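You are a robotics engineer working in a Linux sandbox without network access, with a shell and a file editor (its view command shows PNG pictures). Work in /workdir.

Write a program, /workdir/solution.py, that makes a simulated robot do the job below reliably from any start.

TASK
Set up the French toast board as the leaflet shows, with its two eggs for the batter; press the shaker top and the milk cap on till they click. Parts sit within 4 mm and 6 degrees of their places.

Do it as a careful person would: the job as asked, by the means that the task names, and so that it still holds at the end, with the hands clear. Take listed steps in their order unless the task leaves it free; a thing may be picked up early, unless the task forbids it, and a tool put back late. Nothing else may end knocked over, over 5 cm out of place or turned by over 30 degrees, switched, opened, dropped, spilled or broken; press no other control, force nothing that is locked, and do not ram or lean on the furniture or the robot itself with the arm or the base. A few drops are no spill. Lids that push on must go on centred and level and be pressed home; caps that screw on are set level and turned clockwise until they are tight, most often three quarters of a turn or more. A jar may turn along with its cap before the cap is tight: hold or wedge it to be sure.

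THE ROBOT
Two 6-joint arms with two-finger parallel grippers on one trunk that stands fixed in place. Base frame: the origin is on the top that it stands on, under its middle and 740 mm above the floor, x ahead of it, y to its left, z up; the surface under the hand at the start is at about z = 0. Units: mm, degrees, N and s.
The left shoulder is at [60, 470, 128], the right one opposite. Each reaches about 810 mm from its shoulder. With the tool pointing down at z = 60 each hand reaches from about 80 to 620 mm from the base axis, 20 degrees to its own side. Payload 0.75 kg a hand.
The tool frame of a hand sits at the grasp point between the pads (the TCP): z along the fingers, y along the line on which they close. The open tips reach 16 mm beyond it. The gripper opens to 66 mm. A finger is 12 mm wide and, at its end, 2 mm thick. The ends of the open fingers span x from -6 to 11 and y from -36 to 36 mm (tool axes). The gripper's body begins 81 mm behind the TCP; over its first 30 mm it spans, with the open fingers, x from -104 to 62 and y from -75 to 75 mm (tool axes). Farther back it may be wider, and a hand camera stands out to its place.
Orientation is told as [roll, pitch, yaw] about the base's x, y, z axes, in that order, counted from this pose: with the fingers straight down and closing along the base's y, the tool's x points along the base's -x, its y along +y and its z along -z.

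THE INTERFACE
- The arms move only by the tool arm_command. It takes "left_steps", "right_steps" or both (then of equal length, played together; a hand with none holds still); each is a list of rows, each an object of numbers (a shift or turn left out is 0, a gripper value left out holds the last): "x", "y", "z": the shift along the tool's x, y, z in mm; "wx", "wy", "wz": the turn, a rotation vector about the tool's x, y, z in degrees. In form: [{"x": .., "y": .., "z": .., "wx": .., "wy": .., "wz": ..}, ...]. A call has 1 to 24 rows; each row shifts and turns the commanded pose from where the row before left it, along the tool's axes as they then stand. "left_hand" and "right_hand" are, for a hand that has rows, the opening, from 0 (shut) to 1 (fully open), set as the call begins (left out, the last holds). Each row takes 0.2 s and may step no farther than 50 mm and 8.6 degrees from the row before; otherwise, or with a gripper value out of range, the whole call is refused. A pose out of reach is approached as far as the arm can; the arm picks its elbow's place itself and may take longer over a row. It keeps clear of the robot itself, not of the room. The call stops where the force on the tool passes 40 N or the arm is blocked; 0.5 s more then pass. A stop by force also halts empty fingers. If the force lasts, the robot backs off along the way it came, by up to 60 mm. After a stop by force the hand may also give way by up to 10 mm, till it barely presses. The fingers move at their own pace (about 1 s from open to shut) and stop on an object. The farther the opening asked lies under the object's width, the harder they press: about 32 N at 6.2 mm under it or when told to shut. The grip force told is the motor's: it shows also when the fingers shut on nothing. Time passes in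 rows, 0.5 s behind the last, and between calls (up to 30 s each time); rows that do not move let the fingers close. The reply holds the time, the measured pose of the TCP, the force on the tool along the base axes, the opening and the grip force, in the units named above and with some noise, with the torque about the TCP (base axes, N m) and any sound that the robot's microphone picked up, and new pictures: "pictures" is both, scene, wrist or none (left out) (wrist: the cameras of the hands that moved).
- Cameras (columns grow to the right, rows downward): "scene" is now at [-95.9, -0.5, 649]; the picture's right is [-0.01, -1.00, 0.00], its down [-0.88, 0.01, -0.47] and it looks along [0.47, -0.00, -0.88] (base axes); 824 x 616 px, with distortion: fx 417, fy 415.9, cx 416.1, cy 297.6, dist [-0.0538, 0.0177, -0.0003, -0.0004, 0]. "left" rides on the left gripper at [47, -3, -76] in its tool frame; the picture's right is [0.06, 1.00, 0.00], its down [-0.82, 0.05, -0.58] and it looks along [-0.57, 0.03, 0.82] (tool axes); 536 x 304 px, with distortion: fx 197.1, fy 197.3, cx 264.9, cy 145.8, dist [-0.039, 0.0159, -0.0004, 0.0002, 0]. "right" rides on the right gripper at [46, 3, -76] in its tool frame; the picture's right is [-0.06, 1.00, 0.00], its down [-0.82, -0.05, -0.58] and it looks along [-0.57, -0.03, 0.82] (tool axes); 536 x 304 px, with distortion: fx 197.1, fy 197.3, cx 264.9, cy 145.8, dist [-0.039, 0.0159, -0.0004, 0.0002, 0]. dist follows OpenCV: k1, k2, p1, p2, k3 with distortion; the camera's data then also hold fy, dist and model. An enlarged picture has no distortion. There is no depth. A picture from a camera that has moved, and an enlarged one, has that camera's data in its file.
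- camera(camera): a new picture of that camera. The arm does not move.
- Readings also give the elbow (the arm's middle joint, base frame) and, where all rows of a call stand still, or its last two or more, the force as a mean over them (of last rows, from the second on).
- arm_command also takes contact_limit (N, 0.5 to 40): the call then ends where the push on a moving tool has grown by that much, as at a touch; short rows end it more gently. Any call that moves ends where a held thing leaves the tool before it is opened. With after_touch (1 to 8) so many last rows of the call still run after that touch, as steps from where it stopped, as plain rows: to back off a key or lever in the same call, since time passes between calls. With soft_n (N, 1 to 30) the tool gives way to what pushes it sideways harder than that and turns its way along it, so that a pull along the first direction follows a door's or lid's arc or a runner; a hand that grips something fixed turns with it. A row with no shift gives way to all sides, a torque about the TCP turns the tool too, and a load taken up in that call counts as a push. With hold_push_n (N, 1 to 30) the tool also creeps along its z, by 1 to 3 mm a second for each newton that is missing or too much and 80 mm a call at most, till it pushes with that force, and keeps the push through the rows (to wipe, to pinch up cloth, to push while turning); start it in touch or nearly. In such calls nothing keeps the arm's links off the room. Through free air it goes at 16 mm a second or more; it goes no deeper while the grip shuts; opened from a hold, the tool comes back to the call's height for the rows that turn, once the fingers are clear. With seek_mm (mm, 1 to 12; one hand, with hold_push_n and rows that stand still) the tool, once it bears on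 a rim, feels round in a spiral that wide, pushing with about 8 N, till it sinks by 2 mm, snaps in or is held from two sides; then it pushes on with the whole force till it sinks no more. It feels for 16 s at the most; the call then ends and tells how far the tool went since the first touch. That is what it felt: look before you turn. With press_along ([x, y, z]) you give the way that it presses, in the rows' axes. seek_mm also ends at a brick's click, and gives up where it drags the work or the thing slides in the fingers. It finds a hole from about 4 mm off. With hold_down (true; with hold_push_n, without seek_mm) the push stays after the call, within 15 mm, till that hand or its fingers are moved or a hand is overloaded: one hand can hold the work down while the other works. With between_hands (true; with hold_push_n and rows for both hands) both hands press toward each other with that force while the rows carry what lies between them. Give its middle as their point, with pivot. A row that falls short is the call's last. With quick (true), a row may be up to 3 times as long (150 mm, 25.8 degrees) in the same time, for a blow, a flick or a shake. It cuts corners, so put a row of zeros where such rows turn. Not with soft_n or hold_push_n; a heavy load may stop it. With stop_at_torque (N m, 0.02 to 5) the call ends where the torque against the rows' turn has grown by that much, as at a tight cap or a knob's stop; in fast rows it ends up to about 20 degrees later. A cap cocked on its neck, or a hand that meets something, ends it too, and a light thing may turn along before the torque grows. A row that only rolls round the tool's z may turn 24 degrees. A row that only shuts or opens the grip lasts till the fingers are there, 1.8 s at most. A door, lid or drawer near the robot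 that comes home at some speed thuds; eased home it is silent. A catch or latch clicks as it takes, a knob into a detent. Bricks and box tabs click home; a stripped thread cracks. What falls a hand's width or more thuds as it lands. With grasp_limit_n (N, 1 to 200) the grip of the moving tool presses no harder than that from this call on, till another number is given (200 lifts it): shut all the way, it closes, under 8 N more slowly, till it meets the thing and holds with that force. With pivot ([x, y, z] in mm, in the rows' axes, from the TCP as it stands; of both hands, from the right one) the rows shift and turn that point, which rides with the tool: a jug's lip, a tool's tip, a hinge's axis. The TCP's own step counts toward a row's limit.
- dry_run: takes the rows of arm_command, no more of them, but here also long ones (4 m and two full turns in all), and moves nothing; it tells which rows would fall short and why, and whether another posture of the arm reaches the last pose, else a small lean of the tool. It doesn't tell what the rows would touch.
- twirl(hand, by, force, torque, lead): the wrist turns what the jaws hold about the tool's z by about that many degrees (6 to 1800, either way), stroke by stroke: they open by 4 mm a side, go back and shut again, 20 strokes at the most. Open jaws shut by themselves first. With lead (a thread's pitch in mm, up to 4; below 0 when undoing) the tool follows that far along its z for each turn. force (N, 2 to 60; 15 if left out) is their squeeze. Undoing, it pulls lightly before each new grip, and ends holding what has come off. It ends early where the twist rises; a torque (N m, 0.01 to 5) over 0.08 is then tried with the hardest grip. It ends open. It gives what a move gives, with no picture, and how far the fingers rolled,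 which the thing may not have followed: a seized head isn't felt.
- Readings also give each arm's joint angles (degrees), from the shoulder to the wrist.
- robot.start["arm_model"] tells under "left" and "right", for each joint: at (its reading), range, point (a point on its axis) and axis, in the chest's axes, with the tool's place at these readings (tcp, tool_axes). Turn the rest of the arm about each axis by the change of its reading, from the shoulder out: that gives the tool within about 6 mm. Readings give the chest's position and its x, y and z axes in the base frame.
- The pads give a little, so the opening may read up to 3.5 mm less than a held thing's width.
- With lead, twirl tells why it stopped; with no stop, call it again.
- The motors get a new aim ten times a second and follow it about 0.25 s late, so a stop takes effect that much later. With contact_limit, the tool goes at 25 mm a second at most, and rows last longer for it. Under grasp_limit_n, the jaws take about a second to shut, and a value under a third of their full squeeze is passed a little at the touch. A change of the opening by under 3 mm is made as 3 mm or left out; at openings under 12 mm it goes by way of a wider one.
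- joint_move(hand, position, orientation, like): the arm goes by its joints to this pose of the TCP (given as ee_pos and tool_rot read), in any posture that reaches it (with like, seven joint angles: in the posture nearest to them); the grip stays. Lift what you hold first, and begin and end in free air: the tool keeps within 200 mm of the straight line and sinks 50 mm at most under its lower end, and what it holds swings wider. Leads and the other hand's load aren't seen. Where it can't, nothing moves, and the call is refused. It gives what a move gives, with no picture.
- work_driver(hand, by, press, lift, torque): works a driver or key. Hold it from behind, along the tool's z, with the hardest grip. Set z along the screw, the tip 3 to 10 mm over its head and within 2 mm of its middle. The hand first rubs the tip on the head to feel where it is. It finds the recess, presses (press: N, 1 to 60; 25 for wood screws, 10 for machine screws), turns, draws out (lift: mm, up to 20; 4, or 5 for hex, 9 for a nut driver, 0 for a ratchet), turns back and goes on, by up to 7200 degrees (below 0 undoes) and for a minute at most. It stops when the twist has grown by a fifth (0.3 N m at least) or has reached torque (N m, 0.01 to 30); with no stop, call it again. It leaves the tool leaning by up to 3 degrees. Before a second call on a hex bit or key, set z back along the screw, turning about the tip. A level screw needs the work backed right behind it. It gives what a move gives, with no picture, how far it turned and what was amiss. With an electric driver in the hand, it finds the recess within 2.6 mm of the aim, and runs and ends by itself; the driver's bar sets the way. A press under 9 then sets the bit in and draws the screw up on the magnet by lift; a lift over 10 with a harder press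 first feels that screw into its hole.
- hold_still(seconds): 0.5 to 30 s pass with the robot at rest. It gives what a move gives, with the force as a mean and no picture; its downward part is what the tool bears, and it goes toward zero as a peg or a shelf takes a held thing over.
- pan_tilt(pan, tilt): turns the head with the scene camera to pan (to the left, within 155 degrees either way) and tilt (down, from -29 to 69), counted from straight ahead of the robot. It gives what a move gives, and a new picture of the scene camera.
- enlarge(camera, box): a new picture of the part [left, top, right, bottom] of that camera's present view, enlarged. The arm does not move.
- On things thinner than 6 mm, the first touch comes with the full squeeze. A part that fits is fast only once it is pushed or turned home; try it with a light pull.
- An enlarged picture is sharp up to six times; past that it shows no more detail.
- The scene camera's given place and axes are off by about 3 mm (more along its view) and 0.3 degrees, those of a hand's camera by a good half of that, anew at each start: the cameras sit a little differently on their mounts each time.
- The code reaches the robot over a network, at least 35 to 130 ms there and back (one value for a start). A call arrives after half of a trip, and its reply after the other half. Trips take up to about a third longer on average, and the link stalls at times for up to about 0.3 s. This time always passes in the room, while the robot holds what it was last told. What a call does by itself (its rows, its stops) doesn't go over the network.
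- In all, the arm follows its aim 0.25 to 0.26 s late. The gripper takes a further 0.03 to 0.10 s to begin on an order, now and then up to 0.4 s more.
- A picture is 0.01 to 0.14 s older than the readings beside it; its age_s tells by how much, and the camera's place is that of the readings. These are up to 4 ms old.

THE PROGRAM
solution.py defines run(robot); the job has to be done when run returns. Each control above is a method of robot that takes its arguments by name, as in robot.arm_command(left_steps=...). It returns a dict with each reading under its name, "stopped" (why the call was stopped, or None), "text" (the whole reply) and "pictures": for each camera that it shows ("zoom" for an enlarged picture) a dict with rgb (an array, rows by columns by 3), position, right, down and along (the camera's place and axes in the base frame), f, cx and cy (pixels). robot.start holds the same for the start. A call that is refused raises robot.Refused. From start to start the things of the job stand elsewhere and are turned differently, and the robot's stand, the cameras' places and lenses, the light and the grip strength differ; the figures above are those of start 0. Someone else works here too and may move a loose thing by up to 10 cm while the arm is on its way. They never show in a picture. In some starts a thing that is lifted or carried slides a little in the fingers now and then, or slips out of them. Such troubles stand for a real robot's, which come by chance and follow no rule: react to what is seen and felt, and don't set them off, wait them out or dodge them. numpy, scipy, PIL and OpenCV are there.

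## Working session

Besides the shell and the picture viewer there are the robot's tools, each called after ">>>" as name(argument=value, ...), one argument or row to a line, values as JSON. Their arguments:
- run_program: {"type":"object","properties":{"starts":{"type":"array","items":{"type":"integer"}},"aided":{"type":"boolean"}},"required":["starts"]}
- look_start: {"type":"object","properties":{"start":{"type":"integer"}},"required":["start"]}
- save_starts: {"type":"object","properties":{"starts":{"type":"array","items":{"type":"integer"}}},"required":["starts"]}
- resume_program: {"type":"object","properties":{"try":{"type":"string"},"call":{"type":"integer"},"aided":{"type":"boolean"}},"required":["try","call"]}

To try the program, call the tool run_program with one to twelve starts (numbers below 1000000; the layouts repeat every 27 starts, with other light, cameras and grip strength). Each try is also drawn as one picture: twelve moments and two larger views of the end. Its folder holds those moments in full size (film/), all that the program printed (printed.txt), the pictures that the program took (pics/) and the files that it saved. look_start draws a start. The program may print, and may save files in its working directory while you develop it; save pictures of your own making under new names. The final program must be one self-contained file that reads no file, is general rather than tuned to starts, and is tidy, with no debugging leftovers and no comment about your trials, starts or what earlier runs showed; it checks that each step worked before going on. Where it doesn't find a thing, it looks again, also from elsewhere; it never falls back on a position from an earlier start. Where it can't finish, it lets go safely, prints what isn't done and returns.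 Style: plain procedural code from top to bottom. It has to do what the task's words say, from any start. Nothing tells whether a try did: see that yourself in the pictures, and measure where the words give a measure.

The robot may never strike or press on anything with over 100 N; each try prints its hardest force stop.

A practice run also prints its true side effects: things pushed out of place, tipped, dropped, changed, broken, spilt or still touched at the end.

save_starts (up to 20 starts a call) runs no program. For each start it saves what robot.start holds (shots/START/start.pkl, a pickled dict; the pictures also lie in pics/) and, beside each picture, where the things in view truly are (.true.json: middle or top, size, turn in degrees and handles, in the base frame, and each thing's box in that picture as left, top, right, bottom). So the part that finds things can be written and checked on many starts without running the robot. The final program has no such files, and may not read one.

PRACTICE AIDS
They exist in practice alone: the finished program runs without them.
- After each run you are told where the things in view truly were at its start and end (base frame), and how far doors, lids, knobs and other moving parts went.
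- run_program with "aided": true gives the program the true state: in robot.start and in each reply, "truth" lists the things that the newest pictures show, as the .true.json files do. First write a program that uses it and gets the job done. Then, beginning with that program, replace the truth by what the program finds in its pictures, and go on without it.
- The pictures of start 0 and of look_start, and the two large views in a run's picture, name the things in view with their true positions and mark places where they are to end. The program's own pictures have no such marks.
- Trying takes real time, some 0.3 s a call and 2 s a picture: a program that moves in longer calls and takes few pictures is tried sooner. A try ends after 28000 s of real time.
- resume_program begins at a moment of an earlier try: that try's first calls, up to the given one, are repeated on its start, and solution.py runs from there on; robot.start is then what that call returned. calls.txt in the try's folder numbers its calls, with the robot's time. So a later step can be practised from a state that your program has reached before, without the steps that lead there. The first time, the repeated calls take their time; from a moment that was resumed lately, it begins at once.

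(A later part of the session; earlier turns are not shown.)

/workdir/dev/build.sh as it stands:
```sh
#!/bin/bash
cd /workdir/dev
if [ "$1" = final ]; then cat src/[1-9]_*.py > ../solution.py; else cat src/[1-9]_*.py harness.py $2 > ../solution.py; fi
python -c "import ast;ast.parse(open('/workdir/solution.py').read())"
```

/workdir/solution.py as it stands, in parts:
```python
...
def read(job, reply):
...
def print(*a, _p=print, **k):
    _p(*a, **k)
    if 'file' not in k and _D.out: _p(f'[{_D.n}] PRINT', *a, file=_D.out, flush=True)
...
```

>>> run_program(
  starts=[212,213,214,215,216,217,218,219,220,221,222,223],
  aided=true,
)

```text
start 212: the program ran to its end; ended at 780 s after 654 calls; force stops 0; side effects: none; picture: runs/038_start212/film.png
truly, at the start (base frame, mm): station board middle [354.0, -8.0, 36.0], turned -85.0 degrees; dipping tub middle [459.0, 348.0, 42.0], turned -101.0 degrees; dipping tub middle [471.0, -372.0, 42.0], turned -94.0 degrees; white egg middle [357.0, 415.0, 32.0], turned -101.0 degrees; white egg middle [339.0, 326.0, 32.0], turned -101.0 degrees; small milk bottle middle [358.0, -295.0, 59.0], turned -94.0 degrees; square cinnamon shaker middle [353.0, -369.0, 44.0], turned -94.0 degrees; vanilla bottle middle [348.0, -437.0, 49.0], turned -94.0 degrees; beating fork middle [271.0, 386.0, 18.0], turned 169.0 degrees; milk bottle cap middle [113.0, -291.0, 6.0], turned 130.0 degrees; shaker top middle [289.0, -379.0, 12.0], turned 68.0 degrees; french toast board leaflet middle [630.0, -10.0, 133.0], turned -90.0 degrees; egg tray middle [373.0, 366.0, 8.0], turned -101.0 degrees; milk and spice tray middle [383.0, -366.0, 6.0], turned -94.0 degrees
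truly, at the end (base frame, mm): station board middle [354.0, -8.0, 36.0], turned -85.0 degrees; dipping tub middle [391.0, 90.0, 54.0], turned -88.0 degrees; dipping tub middle [408.0, -98.0, 54.0], turned -85.0 degrees; white egg middle [278.0, 86.0, 44.0], turned -142.0 degrees; white egg middle [272.0, 151.0, 44.0], turned -127.0 degrees; small milk bottle middle [284.0, 9.0, 71.0], turned -84.0 degrees; square cinnamon shaker middle [292.0, -68.0, 56.0], turned -85.0 degrees; vanilla bottle middle [297.0, -131.0, 61.0], turned -85.0 degrees; beating fork middle [302.0, -185.0, 118.0], turned -84.0 degrees; milk bottle cap middle [284.0, 9.0, 123.0], turned 60.0 degrees; shaker top middle [292.0, -68.0, 91.0], turned 104.0 degrees; yellow napkin middle [136.0, 749.0, 24.0], its own corners [[103.0, 779.0, 1.0], [124.0, 631.0, 5.0], [165.0, 775.0, 59.0], [144.0, 873.0, -11.0]], 22% lying open; milk and spice tray middle [383.0, -366.0, 6.0], turned -94.0 degrees; egg tray middle [373.0, 366.0, 8.0], turned -101.0 degrees
The board is set up.

start 213: the program ran to its end; ended at 742 s after 672 calls; force stops 0; side effects: none; picture: runs/038_start213/film.png
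truly, at the start (base frame, mm): station board middle [331.0, 45.0, 36.0], turned -94.0 degrees; dipping tub middle [473.0, 397.0, 42.0], turned -93.0 degrees; dipping tub middle [529.0, -309.0, 42.0], turned -87.0 degrees; white egg middle [362.0, 447.0, 32.0], turned -93.0 degrees; white egg middle [358.0, 357.0, 32.0], turned -93.0 degrees; small milk bottle middle [407.0, -248.0, 59.0], turned -87.0 degrees; square cinnamon shaker middle [412.0, -322.0, 44.0], turned -87.0 degrees; vanilla bottle middle [416.0, -390.0, 49.0], turned -87.0 degrees; beating fork middle [281.0, 406.0, 18.0], turned 177.0 degrees; milk bottle cap middle [195.0, -247.0, 6.0], turned 151.0 degrees; shaker top middle [150.0, -326.0, 8.0], turned -142.0 degrees; milk and spice tray middle [441.0, -314.0, 6.0], turned -87.0 degrees; french toast board leaflet middle [630.0, 40.0, 133.0], turned -90.0 degrees; egg tray middle [385.0, 401.0, 8.0], turned -93.0 degrees
truly, at the end (base frame, mm): station board middle [331.0, 45.0, 36.0], turned -94.0 degrees; dipping tub middle [383.0, 136.0, 54.0], turned -95.0 degrees; dipping tub middle [370.0, -53.0, 54.0], turned -95.0 degrees; white egg middle [270.0, 149.0, 44.0], turned -142.0 degrees; white egg middle [275.0, 214.0, 44.0], turned -127.0 degrees; small milk bottle middle [265.0, 72.0, 71.0], turned -94.0 degrees; square cinnamon shaker middle [260.0, -4.0, 56.0], turned -4.0 degrees; vanilla bottle middle [255.0, -67.0, 61.0], turned -94.0 degrees; beating fork middle [251.0, -123.0, 118.0], turned -94.0 degrees; milk bottle cap middle [265.0, 72.0, 123.0], turned 116.0 degrees; shaker top middle [260.0, -4.0, 91.0], turned -159.0 degrees; yellow napkin middle [136.0, 799.0, 24.0], its own corners [[103.0, 829.0, 1.0], [124.0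, 681.0, 5.0], [165.0, 825.0, 59.0], [144.0, 923.0, -11.0]], 22% lying open; egg tray middle [385.0, 401.0, 8.0], turned -93.0 degrees; milk and spice tray middle [441.0, -314.0, 6.0], turned -87.0 degrees
The board is set up.

start 214: the program ran to its end; ended at 759 s after 672 calls; force stops 0; side effects: none; picture: runs/038_start214/film.png
truly, at the start (base frame, mm): station board middle [298.0, 35.0, 36.0], turned 172.0 degrees; dipping tub middle [472.0, 404.0, 42.0], turned -90.0 degrees; dipping tub middle [506.0, -352.0, 42.0], turned -104.0 degrees; white egg middle [359.0, 449.0, 32.0], turned -90.0 degrees; white egg middle [359.0, 359.0, 32.0], turned -90.0 degrees; small milk bottle middle [408.0, -257.0, 59.0], turned -104.0 degrees; square cinnamon shaker middle [390.0, -329.0, 44.0], turned -104.0 degrees; vanilla bottle middle [374.0, -395.0, 49.0], turned -104.0 degrees; beating fork middle [280.0, 403.0, 18.0], turned -180.0 degrees; milk bottle cap middle [121.0, -180.0, 6.0], turned -119.0 degrees; shaker top middle [193.0, -343.0, 8.0], turned 57.0 degrees; milk and spice tray middle [421.0, -331.0, 6.0], turned -104.0 degrees; french toast board leaflet middle [630.0, 40.0, 133.0], turned -90.0 degrees; egg tray middle [384.0, 404.0, 8.0], turned -90.0 degrees
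truly, at the end (base frame, mm): station board middle [298.0, 35.0, 36.0], turned 172.0 degrees; dipping tub middle [199.0, 2.0, 54.0], turned 174.0 degrees; dipping tub middle [386.0, -22.0, 54.0], turned -7.0 degrees; white egg middle [470.0, 81.0, 44.0], turned -113.0 degrees; white egg middle [406.0, 90.0, 44.0], turned -112.0 degrees; small milk bottle middle [329.0, 99.0, 71.0], turned -8.0 degrees; square cinnamon shaker middle [253.0, 109.0, 56.0], turned -8.0 degrees; vanilla bottle middle [189.0, 119.0, 61.0], turned -9.0 degrees; beating fork middle [136.0, 126.0, 118.0], turned -8.0 degrees; milk bottle cap middle [329.0, 99.0, 123.0], turned -78.0 degrees; shaker top middle [253.0, 109.0, 91.0], turned 3.0 degrees; yellow napkin middle [136.0, 799.0, 24.0], its own corners [[103.0, 829.0, 1.0], [124.0, 681.0, 5.0], [165.0, 825.0, 59.0], [144.0, 923.0, -11.0]], 22% lying open; egg tray middle [384.0, 404.0, 8.0], turned -90.0 degrees; milk and spice tray middle [421.0, -331.0, 6.0], turned -104.0 degrees
The board is set up.

start 215: the program ran to its end; ended at 806 s after 713 calls; force stops 0; side effects: none; picture: runs/038_start215/film.png
truly, at the start (base frame, mm): station board middle [317.0, 47.0, 36.0], turned -91.0 degrees; dipping tub middle [449.0, 415.0, 42.0], turned -91.0 degrees; dipping tub middle [471.0, -338.0, 42.0], turned -95.0 degrees; white egg middle [336.0, 461.0, 32.0], turned -91.0 degrees; white egg middle [335.0, 371.0, 32.0], turned -91.0 degrees; small milk bottle middle [359.0, -260.0, 59.0], turned -95.0 degrees; square cinnamon shaker middle [353.0, -333.0, 44.0], turned -95.0 degrees; vanilla bottle middle [347.0, -401.0, 49.0], turned -95.0 degrees; beating fork middle [257.0, 418.0, 18.0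], turned 179.0 degrees; milk bottle cap middle [176.0, -294.0, 6.0], turned 21.0 degrees; shaker top middle [283.0, -264.0, 12.0], turned -28.0 degrees; milk and spice tray middle [383.0, -330.0, 6.0], turned -95.0 degrees; egg tray middle [361.0, 416.0, 8.0], turned -91.0 degrees; french toast board leaflet middle [629.0, 18.0, 133.0], turned -93.0 degrees
truly, at the end (base frame, mm): station board middle [317.0, 47.0, 36.0], turned -91.0 degrees; dipping tub middle [365.0, 141.0, 54.0], turned -91.0 degrees; dipping tub middle [360.0, -49.0, 54.0], turned -93.0 degrees; white egg middle [252.0, 148.0, 44.0], turned -151.0 degrees; white egg middle [253.0, 214.0, 44.0], turned -122.0 degrees; small milk bottle middle [250.0, 71.0, 71.0], turned -92.0 degrees; square cinnamon shaker middle [248.0, -5.0, 56.0], turned -91.0 degrees; vanilla bottle middle [246.0, -69.0, 61.0], turned -88.0 degrees; beating fork middle [246.0, -124.0, 118.0], turned -91.0 degrees; milk bottle cap middle [250.0, 71.0, 123.0], turned 107.0 degrees; shaker top middle [248.0, -5.0, 91.0], turned -29.0 degrees; egg tray middle [361.0, 416.0, 8.0], turned -91.0 degrees; yellow napkin middle [136.0, 799.0, 24.0], its own corners [[103.0, 829.0, 1.0], [124.0, 681.0, 5.0], [165.0, 825.0, 59.0], [144.0, 923.0, -11.0]], 22% lying open; milk and spice tray middle [383.0, -330.0, 6.0], turned -95.0 degrees
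Setback: the fingers haven't closed on the shaker alone
Setback: the shaker is not where it was
The board is set up.

start 216: the program ran to its end; ended at 764 s after 658 calls; force stops 0; side effects: none; picture: runs/038_start216/film.png
truly, at the start (base frame, mm): station board middle [298.0, 48.0, 36.0], turned -172.0 degrees; dipping tub middle [453.0, 385.0, 42.0], turned -74.0 degrees; dipping tub middle [477.0, -365.0, 42.0], turned -84.0 degrees; white egg middle [333.0, 398.0, 32.0], turned -74.0 degrees; white egg middle [357.0, 311.0, 32.0], turned -74.0 degrees; small milk bottle middle [353.0, -310.0, 59.0], turned -84.0 degrees; square cinnamon shaker middle [361.0, -384.0, 44.0], turned -84.0 degrees; vanilla bottle middle [368.0, -451.0, 49.0], turned -84.0 degrees; beating fork middle [269.0, 334.0, 18.0], turned -165.0 degrees; milk bottle cap middle [284.0, -321.0, 10.0], turned 138.0 degrees; shaker top middle [108.0, -337.0, 8.0], turned -129.0 degrees; milk and spice tray middle [390.0, -374.0, 6.0], turned -84.0 degrees; french toast board leaflet middle [630.0, -10.0, 133.0], turned -90.0 degrees; egg tray middle [369.0, 361.0, 8.0], turned -74.0 degrees
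truly, at the end (base frame, mm): station board middle [298.0, 48.0, 36.0], turned -172.0 degrees; dipping tub middle [399.0, 17.0, 54.0], turned -172.0 degrees; dipping tub middle [210.0, -9.0, 54.0], turned 11.0 degrees; white egg middle [452.0, 140.0, 44.0], turned -82.0 degrees; white egg middle [388.0, 129.0, 44.0], turned -96.0 degrees; small milk bottle middle [311.0, 119.0, 71.0], turned 8.0 degrees; square cinnamon shaker middle [234.0, 108.0, 56.0], turned 9.0 degrees; vanilla bottle middle [172.0, 100.0, 61.0], turned 7.0 degrees; beating fork middle [119.0, 92.0, 118.0], turned 9.0 degrees; milk bottle cap middle [311.0, 119.0, 123.0], turned -94.0 degrees; shaker top middle [234.0, 108.0, 91.0], turned 89.0 degrees; yellow napkin middle [136.0, 749.0, 24.0], its own corners [[103.0, 779.0, 1.0], [124.0, 631.0, 5.0], [165.0, 775.0, 59.0], [144.0, 873.0, -11.0]], 22% lying open; milk and spice tray middle [390.0, -374.0, 6.0], turned -84.0 degrees; egg tray middle [369.0, 361.0, 8.0], turned -74.0 degrees
The board is set up.

start 217: the program ran to its end; ended at 727 s after 663 calls; force stops 0; side effects: none; picture: runs/038_start217/film.png
truly, at the start (base frame, mm): station board middle [372.0, -11.0, 36.0], turned -97.0 degrees; dipping tub middle [466.0, 367.0, 42.0], turned -79.0 degrees; dipping tub middle [453.0, -345.0, 42.0], turned -90.0 degrees; white egg middle [347.0, 390.0, 32.0], turned -79.0 degrees; white egg middle [364.0, 302.0, 32.0], turned -79.0 degrees; small milk bottle middle [335.0, -277.0, 59.0], turned -90.0 degrees; square cinnamon shaker middle [335.0, -351.0, 44.0], turned -90.0 degrees; vanilla bottle middle [335.0, -419.0, 49.0], turned -90.0 degrees; beating fork middle [278.0, 331.0, 18.0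], turned -169.0 degrees; milk bottle cap middle [270.0, -403.0, 10.0], turned -21.0 degrees; shaker top middle [114.0, -316.0, 8.0], turned 41.0 degrees; milk and spice tray middle [365.0, -345.0, 6.0], turned -90.0 degrees; egg tray middle [380.0, 351.0, 8.0], turned -79.0 degrees; french toast board leaflet middle [630.0, -10.0, 133.0], turned -90.0 degrees
truly, at the end (base frame, mm): station board middle [372.0, -11.0, 36.0], turned -97.0 degrees; dipping tub middle [430.0, 78.0, 54.0], turned -96.0 degrees; dipping tub middle [406.0, -110.0, 54.0], turned -97.0 degrees; white egg middle [319.0, 96.0, 44.0], turned -117.0 degrees; white egg middle [326.0, 162.0, 44.0], turned -100.0 degrees; small milk bottle middle [308.0, 20.0, 71.0], turned -98.0 degrees; square cinnamon shaker middle [298.0, -56.0, 56.0], turned -96.0 degrees; vanilla bottle middle [290.0, -120.0, 61.0], turned -97.0 degrees; beating fork middle [284.0, -173.0, 118.0], turned -97.0 degrees; milk bottle cap middle [308.0, 20.0, 123.0], turned 2.0 degrees; shaker top middle [298.0, -56.0, 91.0], turned -41.0 degrees; yellow napkin middle [136.0, 749.0, 24.0], its own corners [[103.0, 779.0, 1.0], [124.0, 631.0, 5.0], [165.0, 775.0, 59.0], [144.0, 873.0, -11.0]], 22% lying open; milk and spice tray middle [365.0, -345.0, 6.0], turned -90.0 degrees; egg tray middle [379.0, 351.0, 8.0], turned -79.0 degrees
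The board is set up.

start 218: the program ran to its end; ended at 822 s after 693 calls; force stops 0; side effects: none; picture: runs/038_start218/film.png
truly, at the start (base frame, mm): station board middle [273.0, -65.0, 36.0], turned 173.0 degrees; dipping tub middle [457.0, 303.0, 42.0], turned -92.0 degrees; dipping tub middle [461.0, -439.0, 42.0], turned -94.0 degrees; white egg middle [346.0, 353.0, 32.0], turned -92.0 degrees; white egg middle [342.0, 263.0, 32.0], turned -92.0 degrees; small milk bottle middle [348.0, -362.0, 59.0], turned -94.0 degrees; square cinnamon shaker middle [342.0, -436.0, 44.0], turned -94.0 degrees; vanilla bottle middle [337.0, -504.0, 49.0], turned -94.0 degrees; beating fork middle [265.0, 311.0, 18.0], turned 178.0 degrees; milk bottle cap middle [116.0, -321.0, 6.0], turned 61.0 degrees; shaker top middle [280.0, -440.0, 12.0], turned 73.0 degrees; milk and spice tray middle [373.0, -433.0, 6.0], turned -94.0 degrees; egg tray middle [369.0, 307.0, 8.0], turned -92.0 degrees; yellow napkin middle [136.0, 699.0, 24.0], its own corners [[103.0, 729.0, 1.0], [124.0, 581.0, 5.0], [165.0, 725.0, 59.0], [144.0, 823.0, -11.0]], 22% lying open; french toast board leaflet middle [631.0, -80.0, 133.0], turned -88.0 degrees
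truly, at the end (base frame, mm): station board middle [273.0, -65.0, 36.0], turned 173.0 degrees; dipping tub middle [172.0, -97.0, 54.0], turned 173.0 degrees; dipping tub middle [362.0, -122.0, 54.0], turned -7.0 degrees; white egg middle [444.0, -19.0, 44.0], turned -86.0 degrees; white egg middle [381.0, -9.0, 44.0], turned -129.0 degrees; small milk bottle middle [303.0, 0.0, 71.0], turned -8.0 degrees; square cinnamon shaker middle [229.0, 10.0, 56.0], turned -8.0 degrees; vanilla bottle middle [164.0, 18.0, 61.0], turned -9.0 degrees; beating fork middle [112.0, 26.0, 118.0], turned 172.0 degrees; milk bottle cap middle [303.0, 0.0, 123.0], turned 134.0 degrees; shaker top middle [229.0, 10.0, 91.0], turned 111.0 degrees; yellow napkin middle [136.0, 699.0, 24.0], its own corners [[103.0, 729.0, 1.0], [124.0, 581.0, 5.0], [165.0, 725.0, 59.0], [144.0, 823.0, -11.0]], 22% lying open; milk and spice tray middle [373.0, -433.0, 6.0], turned -94.0 degrees; egg tray middle [369.0, 307.0, 8.0], turned -92.0 degrees
Setback: the shaker is not where it was
The board is set up.

start 219: the program ran to its end; ended at 743 s after 626 calls; force stops 0; side effects: none; picture: runs/038_start219/film.png
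truly, at the start (base frame, mm): station board middle [321.0, -10.0, 36.0], turned -91.0 degrees; dipping tub middle [474.0, 369.0, 42.0], turned -90.0 degrees; dipping tub middle [515.0, -424.0, 42.0], turned -111.0 degrees; white egg middle [361.0, 415.0, 32.0], turned -90.0 degrees; white egg middle [361.0, 325.0, 32.0], turned -90.0 degrees; small milk bottle middle [428.0, -319.0, 59.0], turned -111.0 degrees; square cinnamon shaker middle [402.0, -389.0, 44.0], turned -111.0 degrees; vanilla bottle middle [379.0, -452.0, 49.0], turned -111.0 degrees; beating fork middle [282.0, 370.0, 18.0], turned 180.0 degrees; milk bottle cap middle [173.0, -302.0, 6.0], turned 72.0 degrees; shaker top middle [90.0, -289.0, 8.0], turned 42.0 degrees; milk and spice tray middle [433.0, -394.0, 6.0], turned -111.0 degrees; french toast board leaflet middle [630.0, 5.0, 133.0], turned -92.0 degrees; egg tray middle [386.0, 370.0, 8.0], turned -90.0 degrees
truly, at the end (base frame, mm): station board middle [321.0, -10.0, 36.0], turned -91.0 degrees; dipping tub middle [369.0, 84.0, 54.0], turned -92.0 degrees; dipping tub middle [364.0, -106.0, 54.0], turned -91.0 degrees; white egg middle [256.0, 91.0, 44.0], turned -136.0 degrees; white egg middle [257.0, 156.0, 44.0], turned -122.0 degrees; small milk bottle middle [253.0, 13.0, 71.0], turned -92.0 degrees; square cinnamon shaker middle [252.0, -62.0, 56.0], turned -91.0 degrees; vanilla bottle middle [251.0, -127.0, 61.0], turned -91.0 degrees; beating fork middle [249.0, -181.0, 118.0], turned -91.0 degrees; milk bottle cap middle [253.0, 13.0, 123.0], turned 115.0 degrees; shaker top middle [252.0, -62.0, 91.0], turned -5.0 degrees; yellow napkin middle [136.0, 749.0, 24.0], its own corners [[103.0, 779.0, 1.0], [124.0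, 631.0, 5.0], [165.0, 775.0, 59.0], [144.0, 873.0, -11.0]], 22% lying open; milk and spice tray middle [433.0, -394.0, 6.0], turned -111.0 degrees; egg tray middle [386.0, 370.0, 8.0], turned -90.0 degrees
The board is set up.

start 220: the program ran to its end; ended at 746 s after 674 calls; force stops 0; side effects: none; picture: runs/038_start220/film.png
truly, at the start (base frame, mm): station board middle [292.0, 91.0, 36.0], turned -9.0 degrees; dipping tub middle [455.0, 440.0, 42.0], turned -98.0 degrees; dipping tub middle [503.0, -273.0, 42.0], turned -96.0 degrees; white egg middle [350.0, 500.0, 32.0], turned -98.0 degrees; white egg middle [337.0, 411.0, 32.0], turned -98.0 degrees; small milk bottle middle [393.0, -194.0, 59.0], turned -96.0 degrees; square cinnamon shaker middle [385.0, -267.0, 44.0], turned -96.0 degrees; vanilla bottle middle [378.0, -335.0, 49.0], turned -96.0 degrees; beating fork middle [265.0, 467.0, 18.0], turned 172.0 degrees; milk bottle cap middle [142.0, -165.0, 6.0], turned -35.0 degrees; shaker top middle [113.0, -253.0, 8.0], turned -142.0 degrees; milk and spice tray middle [416.0, -264.0, 6.0], turned -96.0 degrees; french toast board leaflet middle [630.0, 90.0, 133.0], turned -90.0 degrees; egg tray middle [368.0, 452.0, 8.0], turned -98.0 degrees
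truly, at the end (base frame, mm): station board middle [292.0, 91.0, 36.0], turned -9.0 degrees; dipping tub middle [205.0, 150.0, 54.0], turned 173.0 degrees; dipping tub middle [393.0, 122.0, 54.0], turned 171.0 degrees; white egg middle [120.0, 50.0, 44.0], turned 163.0 degrees; white egg middle [184.0, 39.0, 44.0], turned -137.0 degrees; small milk bottle middle [260.0, 27.0, 71.0], turned -9.0 degrees; square cinnamon shaker middle [335.0, 16.0, 56.0], turned -99.0 degrees; vanilla bottle middle [398.0, 6.0, 61.0], turned -9.0 degrees; beating fork middle [452.0, 0.0, 118.0], turned 171.0 degrees; milk bottle cap middle [260.0, 27.0, 123.0], turned -58.0 degrees; shaker top middle [335.0, 16.0, 91.0], turned 164.0 degrees; egg tray middle [368.0, 452.0, 8.0], turned -98.0 degrees; milk and spice tray middle [416.0, -264.0, 6.0], turned -96.0 degrees
The board is set up.

start 221: the program ran to its end; ended at 797 s after 705 calls; force stops 0; side effects: none; picture: runs/038_start221/film.png
truly, at the start (base frame, mm): station board middle [270.0, 11.0, 36.0], turned 178.0 degrees; dipping tub middle [463.0, 347.0, 42.0], turned -106.0 degrees; dipping tub middle [490.0, -382.0, 42.0], turned -92.0 degrees; white egg middle [367.0, 421.0, 32.0], turned -106.0 degrees; white egg middle [342.0, 335.0, 32.0], turned -106.0 degrees; small milk bottle middle [374.0, -310.0, 59.0], turned -92.0 degrees; square cinnamon shaker middle [372.0, -384.0, 44.0], turned -92.0 degrees; vanilla bottle middle [369.0, -452.0, 49.0], turned -92.0 degrees; beating fork middle [279.0, 400.0, 18.0], turned 164.0 degrees; milk bottle cap middle [171.0, -360.0, 6.0], turned -26.0 degrees; shaker top middle [73.0, -334.0, 8.0], turned -40.0 degrees; milk and spice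 tray middle [402.0, -379.0, 6.0], turned -92.0 degrees; french toast board leaflet middle [631.0, -16.0, 133.0], turned -91.0 degrees; egg tray middle [379.0, 371.0, 8.0], turned -106.0 degrees
truly, at the end (base frame, mm): station board middle [270.0, 11.0, 36.0], turned 178.0 degrees; dipping tub middle [174.0, -31.0, 54.0], turned 179.0 degrees; dipping tub middle [364.0, -37.0, 54.0], turned 0.0 degrees; white egg middle [438.0, 74.0, 44.0], turned -137.0 degrees; white egg middle [373.0, 77.0, 44.0], turned -138.0 degrees; small milk bottle middle [294.0, 78.0, 71.0], turned -2.0 degrees; square cinnamon shaker middle [218.0, 81.0, 56.0], turned -2.0 degrees; vanilla bottle middle [155.0, 84.0, 61.0], turned -3.0 degrees; beating fork middle [100.0, 86.0, 118.0], turned -2.0 degrees; milk bottle cap middle [294.0, 78.0, 123.0], turned 63.0 degrees; shaker top middle [218.0, 81.0, 91.0], turned 92.0 degrees; yellow napkin middle [136.0, 749.0, 24.0], its own corners [[103.0, 779.0, 1.0], [124.0, 631.0, 5.0], [165.0, 775.0, 59.0], [144.0, 873.0, -11.0]], 22% lying open; milk and spice tray middle [402.0, -379.0, 6.0], turned -92.0 degrees; egg tray middle [379.0, 371.0, 8.0], turned -106.0 degrees
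Setback: the cap is not where it was
The board is set up.

start 222: the program ran to its end; ended at 748 s after 654 calls; force stops 0; side effects: none; picture: runs/038_start222/film.png
truly, at the start (base frame, mm): station board middle [330.0, 51.0, 36.0], turned -89.0 degrees; dipping tub middle [443.0, 397.0, 42.0], turned -99.0 degrees; dipping tub middle [476.0, -327.0, 42.0], turned -85.0 degrees; white egg middle [338.0, 459.0, 32.0], turned -99.0 degrees; white egg middle [324.0, 370.0, 32.0], turned -99.0 degrees; small milk bottle middle [353.0, -270.0, 59.0], turned -85.0 degrees; square cinnamon shaker middle [359.0, -344.0, 44.0], turned -85.0 degrees; vanilla bottle middle [366.0, -412.0, 49.0], turned -85.0 degrees; beating fork middle [253.0, 426.0, 18.0], turned 171.0 degrees; milk bottle cap middle [85.0, -249.0, 6.0], turned 171.0 degrees; shaker top middle [163.0, -247.0, 8.0], turned -28.0 degrees; milk and spice tray middle [389.0, -335.0, 6.0], turned -85.0 degrees; french toast board leaflet middle [631.0, 35.0, 133.0], turned -91.0 degrees; egg tray middle [356.0, 410.0, 8.0], turned -99.0 degrees
truly, at the end (base frame, mm): station board middle [330.0, 51.0, 36.0], turned -89.0 degrees; dipping tub middle [374.0, 148.0, 54.0], turned -88.0 degrees; dipping tub middle [378.0, -43.0, 54.0], turned -87.0 degrees; white egg middle [260.0, 150.0, 44.0], turned -157.0 degrees; white egg middle [260.0, 214.0, 44.0], turned -127.0 degrees; small milk bottle middle [262.0, 71.0, 71.0], turned -90.0 degrees; square cinnamon shaker middle [263.0, -5.0, 56.0], turned 2.0 degrees; vanilla bottle middle [265.0, -68.0, 61.0], turned -89.0 degrees; beating fork middle [266.0, -124.0, 118.0], turned -89.0 degrees; milk bottle cap middle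 [262.0, 71.0, 123.0], turned 82.0 degrees; shaker top middle [263.0, -5.0, 91.0], turned -43.0 degrees; egg tray middle [356.0, 410.0, 8.0], turned -99.0 degrees; yellow napkin middle [136.0, 799.0, 24.0], its own corners [[103.0, 829.0, 1.0], [124.0, 681.0, 5.0], [165.0, 825.0, 59.0], [144.0, 923.0, -11.0]], 22% lying open; milk and spice tray middle [389.0, -335.0, 6.0], turned -85.0 degrees
The board is set up.

start 223: the program ran to its end; ended at 858 s after 703 calls; force stops 0; side effects: none; picture: runs/038_start223/film.png
truly, at the start (base frame, mm): station board middle [282.0, 6.0, 36.0], turned -4.0 degrees; dipping tub middle [471.0, 355.0, 42.0], turned -87.0 degrees; dipping tub middle [459.0, -376.0, 42.0], turned -92.0 degrees; white egg middle [355.0, 394.0, 32.0], turned -87.0 degrees; white egg middle [360.0, 304.0, 32.0], turned -87.0 degrees; small milk bottle middle [343.0, -305.0, 59.0], turned -92.0 degrees; square cinnamon shaker middle [341.0, -379.0, 44.0], turned -92.0 degrees; vanilla bottle middle [339.0, -447.0, 49.0], turned -92.0 degrees; beating fork middle [279.0, 344.0, 18.0], turned -177.0 degrees; milk bottle cap middle [268.0, -346.0, 10.0], turned 164.0 degrees; shaker top middle [157.0, -293.0, 8.0], turned -158.0 degrees; milk and spice tray middle [371.0, -373.0, 6.0], turned -92.0 degrees; french toast board leaflet middle [628.0, -2.0, 133.0], turned -88.0 degrees; egg tray middle [383.0, 350.0, 8.0], turned -87.0 degrees
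truly, at the end (base frame, mm): station board middle [282.0, 6.0, 36.0], turned -4.0 degrees; dipping tub middle [380.0, 44.0, 54.0], turned 177.0 degrees; dipping tub middle [190.0, 57.0, 54.0], turned -2.0 degrees; white egg middle [113.0, -52.0, 44.0], turned -168.0 degrees; white egg middle [178.0, -56.0, 44.0], turned -151.0 degrees; small milk bottle middle [256.0, -60.0, 71.0], turned -4.0 degrees; square cinnamon shaker middle [332.0, -65.0, 56.0], turned -94.0 degrees; vanilla bottle middle [395.0, -70.0, 61.0], turned -5.0 degrees; beating fork middle [450.0, -73.0, 118.0], turned -4.0 degrees; milk bottle cap middle [256.0, -60.0, 123.0], turned 172.0 degrees; shaker top middle [332.0, -65.0, 91.0], turned -177.0 degrees; yellow napkin middle [136.0, 749.0, 24.0], its own corners [[103.0, 779.0, 1.0], [124.0, 631.0, 5.0], [165.0, 775.0, 59.0], [144.0, 873.0, -11.0]], 22% lying open; milk and spice tray middle [371.0, -373.0, 6.0], turned -92.0 degrees; egg tray middle [382.0, 350.0, 8.0], turned -87.0 degrees
Setback: the fork is not where it was
The board is set up.
```

```bash
cd /workdir; python dev/final.py 038; for s in 215 223; do echo == $s; n=$(grep -m1 "PRINT Setback" runs/038_start$s/debug.txt | sed -E 's/^\[([0-9]+)\].*/\1/'); awk -F'[][]' -v a=$((n-16)) -v b=$((n+22)) '$2>=a && $2<=b' runs/038_start$s/debug.txt | grep -E "fit |fingers|PRINT|PLAN" | sed -E 's/ n [0-9]+ d \[[^]]*\]//; s/ q \[.*\] / /; s/total.*//' | cut -c1-170 | head -16; done
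```

```text
038_start212 calls 654 worst 1.1mm yaw 3 tilt 0 []
038_start213 calls 672 worst 1.0mm yaw 1 tilt 0 []
038_start214 calls 672 worst 2.1mm yaw 2 tilt 0 []
038_start215 calls 713 worst 1.4mm yaw 3 tilt 0 []
038_start216 calls 658 worst 1.7mm yaw 3 tilt 0 []
038_start217 calls 663 worst 2.4mm yaw 1 tilt 0 []
038_start218 calls 693 worst 3.0mm yaw 2 tilt 0 ['fork e3.0 y1 t0']
038_start219 calls 626 worst 1.4mm yaw 1 tilt 0 []
038_start220 calls 674 worst 3.2mm yaw 2 tilt 1 ['fork e3.2 y0 t0']
038_start221 calls 705 worst 1.7mm yaw 2 tilt 0 []
038_start222 calls 654 worst 1.9mm yaw 2 tilt 0 []
038_start223 calls 703 worst 1.7mm yaw 2 tilt 0 []
== 215
[393] PLAN shaker right gap 56 tilt 0 1.3s 
[394]   fingers (56,) gap 55.8 force 0.0
[397]   fit spot shaker 1 share 0.86/0.86 [ 354.3 -334.8    4.4] yaw -4.7 tilt 0.2 | e-t [ 1.1 -1.7 -0.1] yaw -95.0 tilt 0 z 4.0
[401]   fit spot shaker 1 share 0.89/0.87 [ 354.4 -334.9    4.6] yaw -4.8 tilt 0.5 | e-t [ 1.2 -1.7  0.1] yaw -95.0 tilt 0 z 4.0
[404]   fit spot shaker 1 share 0.83/0.74 [ 354.  -334.8    5.3] yaw -5.1 tilt 0.3 | e-t [ 0.9 -1.7  0.8] yaw -95.0 tilt 0 z 4.0
[407]   fingers (0, 200) gap 45.9 force 33.2
[407] PRINT Setback: the fingers haven't closed on the shaker alone
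[408]   fingers (56,) gap 55.8 force 0.1
[414]   fit measure shaker 2 share 0.88/0.89 [ 355.8 -335.2    5.1] yaw -2.9 tilt 0.1 | e-t [ 0.7 -1.2  0.6] yaw -93.0 tilt 0 z 4.0
[419] PLAN shaker right gap 56 tilt 0 1.3s 
[420]   fingers (56,) gap 55.8 force 0.0
[423]   fit spot shaker 1 share 0.11/0.12 [ 348.5 -337.8    5.1] yaw -3.1 tilt 0.1 | e-t [46.4 -6.7  0.6] yaw -93.0 tilt 0 z 4.0
[426]   fit spot shaker 2 share 0.15/0.18 [ 344.8 -341.2    4.7] yaw -2.8 tilt 0.1 | e-t [ 42.8 -10.2   0.2] yaw -93.0 tilt 0 z 4.0
[426] PRINT Setback: the shaker is not where it was
[427]   fingers (56,) gap 55.8 force 0.1
== 223
[639]   fit measure fork 2 share 0.66/0.85 [452.9 -71.6  30.6] yaw -111.3 tilt 0.4 | e-t [5.  1.7 0.6] yaw -111.0 tilt 0 z 30.0
[644] PLAN fork right gap 32 tilt 52 0.7s 
[645]   fingers (32,) gap 31.7 force 0.1
[649]   fit spot fork 1 share 0.47/0.00 [452.1 -73.3  30.7] yaw -111.6 tilt 0.5 | e-t [ 4.1 -0.1  0.7] yaw -111.0 tilt 0 z 30.0
[652]   fit spot fork 2 share 0.40/0.46 [448.8 -70.5  26.8] yaw -111.9 tilt 0.8 | e-t [ 0.4  2.2 -3.2] yaw -111.0 tilt 0 z 30.0
[652] PRINT Setback: the fork is not where it was
[653]   fingers (32,) gap 31.7 force 0.0
[663]   fit recheck fork 2 share 0.44/0.60 [450.2 -70.9  29.5] yaw -4.2 tilt 0.8 | e-t [ 1.2  2.4 -0.5] yaw -111.0 tilt 0 z 30.0
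[663]   fit recheck fork 2 share 0.50/0.59 [450.7 -71.1  29.6] yaw 68.6 tilt 0.7 | e-t [ 1.8  2.3 -0.4] yaw -111.0 tilt 0 z 30.0
[664]   fit recheck fork 2 share 0.53/0.71 [453.  -71.9  30.4] yaw 60.7 tilt 0.1 | e-t [5.  2.  0.4] yaw -111.0 tilt 0 z 30.0
[664]   fit recheck fork 2 share 0.54/0.58 [452.6 -71.5  30.3] yaw 68.2 tilt 0.4 | e-t [4.6 1.8 0.3] yaw -111.0 tilt 0 z 30.0
[665]   fit recheck fork 2 share 0.47/0.45 [452.7 -70.6  30.2] yaw 84.0 tilt 1.4 | e-t [4.3 1.2 0.2] yaw -111.0 tilt 0 z 30.0
[665]   fit recheck fork 2 share 0.47/0.40 [453.1 -70.6  30.3] yaw -99.5 tilt 1.5 | e-t [4.7 1.1 0.3] yaw -111.0 tilt 0 z 30.0
[666]   fit recheck fork 2 share 0.42/0.79 [452.8 -72.8  30.3] yaw 121.7 tilt 0.6 | e-t [4.9 2.1 0.3] yaw -111.0 tilt 0 z 30.0
[666]   fit recheck fork 2 share 0.58/0.74 [452.5 -72.2  30.2] yaw -116.3 tilt 0.3 | e-t [4.2 2.2 0.2] yaw -111.0 tilt 0 z 30.0
[669] PLAN fork right gap 32 tilt 52 1.2s 
```

```bash
cd /workdir; dev/build.sh final; rm -rf dev/src_v6; cp -r dev/src dev/src_v6; wc -l solution.py; awk 'length>120' solution.py | wc -l; grep -nE "open\(|pickle|dbg|truth|imwrite|start [0-9]|layout" solution.py; python - <<'EOF'
import ast,re,collections
src=open('/workdir/solution.py').read(); tree=ast.parse(src)
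names=[n.name for n in tree.body if isinstance(n,(ast.FunctionDef,ast.ClassDef))]
names+=[t.id for n in tree.body if isinstance(n,ast.Assign) for x in n.targets for t in ast.walk(x) if isinstance(t,ast.Name)]
print('unused',[n for n in names if len(re.findall(r'\b'+n+r'\b',src))<2],'twice',[n for n,c in collections.Counter(names).items() if c>1])
EOF
diff -r dev/src_v5 dev/src | grep -E '^[<>]' | grep '^>' | cut -c3- | head -90
```

```text
1643 solution.py
0
unused [] twice []
from itertools import permutations, product
def unsunk(sort, frame, heights):
    """The pose, raised out of the table or tray if it seems to lie a little below them."""
    lowest, floor = apply(frame, sort.form.points)[:, 2].min(), height_at(heights, apply(frame, sort.mark))
    return raised(frame, max((floor if floor < lowest + 3 else 0) - lowest, 0))


    origin = unsunk(thing.kind, origin, maps[0])


def plan_any(job, thing):
    """A move that brings the thing to its seat or on the way there, or None."""
    seat, spare = seat_pose(thing), thing.kind.spare_holds
    for holds in (None, spare) if spare else (None,):
        plan = plan_move(job, thing, thing.pose, seat, True, holds) or plan_relay(job, thing, seat, holds)
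        if plan:
            return plan
    return None


def twins(job):
    return [(one, other) for one, other in permutations(job.parts, 2)
            if one.name == other.name and one.pose is not None and other.pose is not None]


def trade(one, other):
    """Gives each of two like parts the other's place to go to."""
    for key in ("pose", "lean", "last", "failures"):
        vars(one)[key], vars(other)[key] = vars(other)[key], vars(one)[key]


def plan_step(job, thing):
    """The next move toward filling this part's place, or None. If need be a like part goes there instead."""
    plan = plan_any(job, thing)
    for one, other in twins(job):
        if plan is None and one is thing:
            trade(one, other)
            plan = plan_any(job, thing)
            if plan is None:
                trade(one, other)
    return plan
    """Makes sure how a thing lies that may have fallen, with the nearer hand's camera.
    An egg's tilt hardly shows from its end, so it is looked at from two sides as well."""
    sides = [(0, 15), *(((45, 42), (-45, 42)) if thing.kind.form is EGG else ())]
    arms = sorted(job.arms, key=lambda arm: np.linalg.norm(middle - arm.shoulder))
    views = []
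    for swivel, slant in sides:
        for arm in arms:
            view = look_at(job, arm, middle, swivel, slant, (60, 110), thing)
            if view:
                views.append(view)
                break
    if views:
        fit = refine(job, thing, thing.pose, [*views, close_view(job, thing, thing.pose)], ANY_LEAN, False)
        thing.pose, thing.lean = (fit.pose, KNOWN_LEAN) if fit.trust > 0.55 else (None, ANY_LEAN)
    twist = in_place(thing.pose, seat_pose(thing))
    thing.twists += twist
    plan = plan_move(job, thing, thing.pose, seat_pose(thing)) if twist else plan_step(job, thing)
    if plan is None and twist:
    for pair in twins(job) if job.board.pose is not None else ():
        middle = [*pair[0].kind.middle, 1]
        ways = np.sqrt([[np.linalg.norm((part.pose - seat_pose(owner)) @ middle) for owner in pair] for part in pair])
        if ways[0, 1] + ways[1, 0] < ways[0, 0] + ways[1, 1]:
            trade(*pair)
def in_doubt(part):
    """Whether it takes a closer look to tell how the part lies."""
    return part.pose is not None and (part.lean == ANY_LEAN or part.kind.form is EGG and tilt(part.pose[:3, 2]) > 6)


        for part in filter(in_doubt, job.parts):
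            look_closer(job, part)
```

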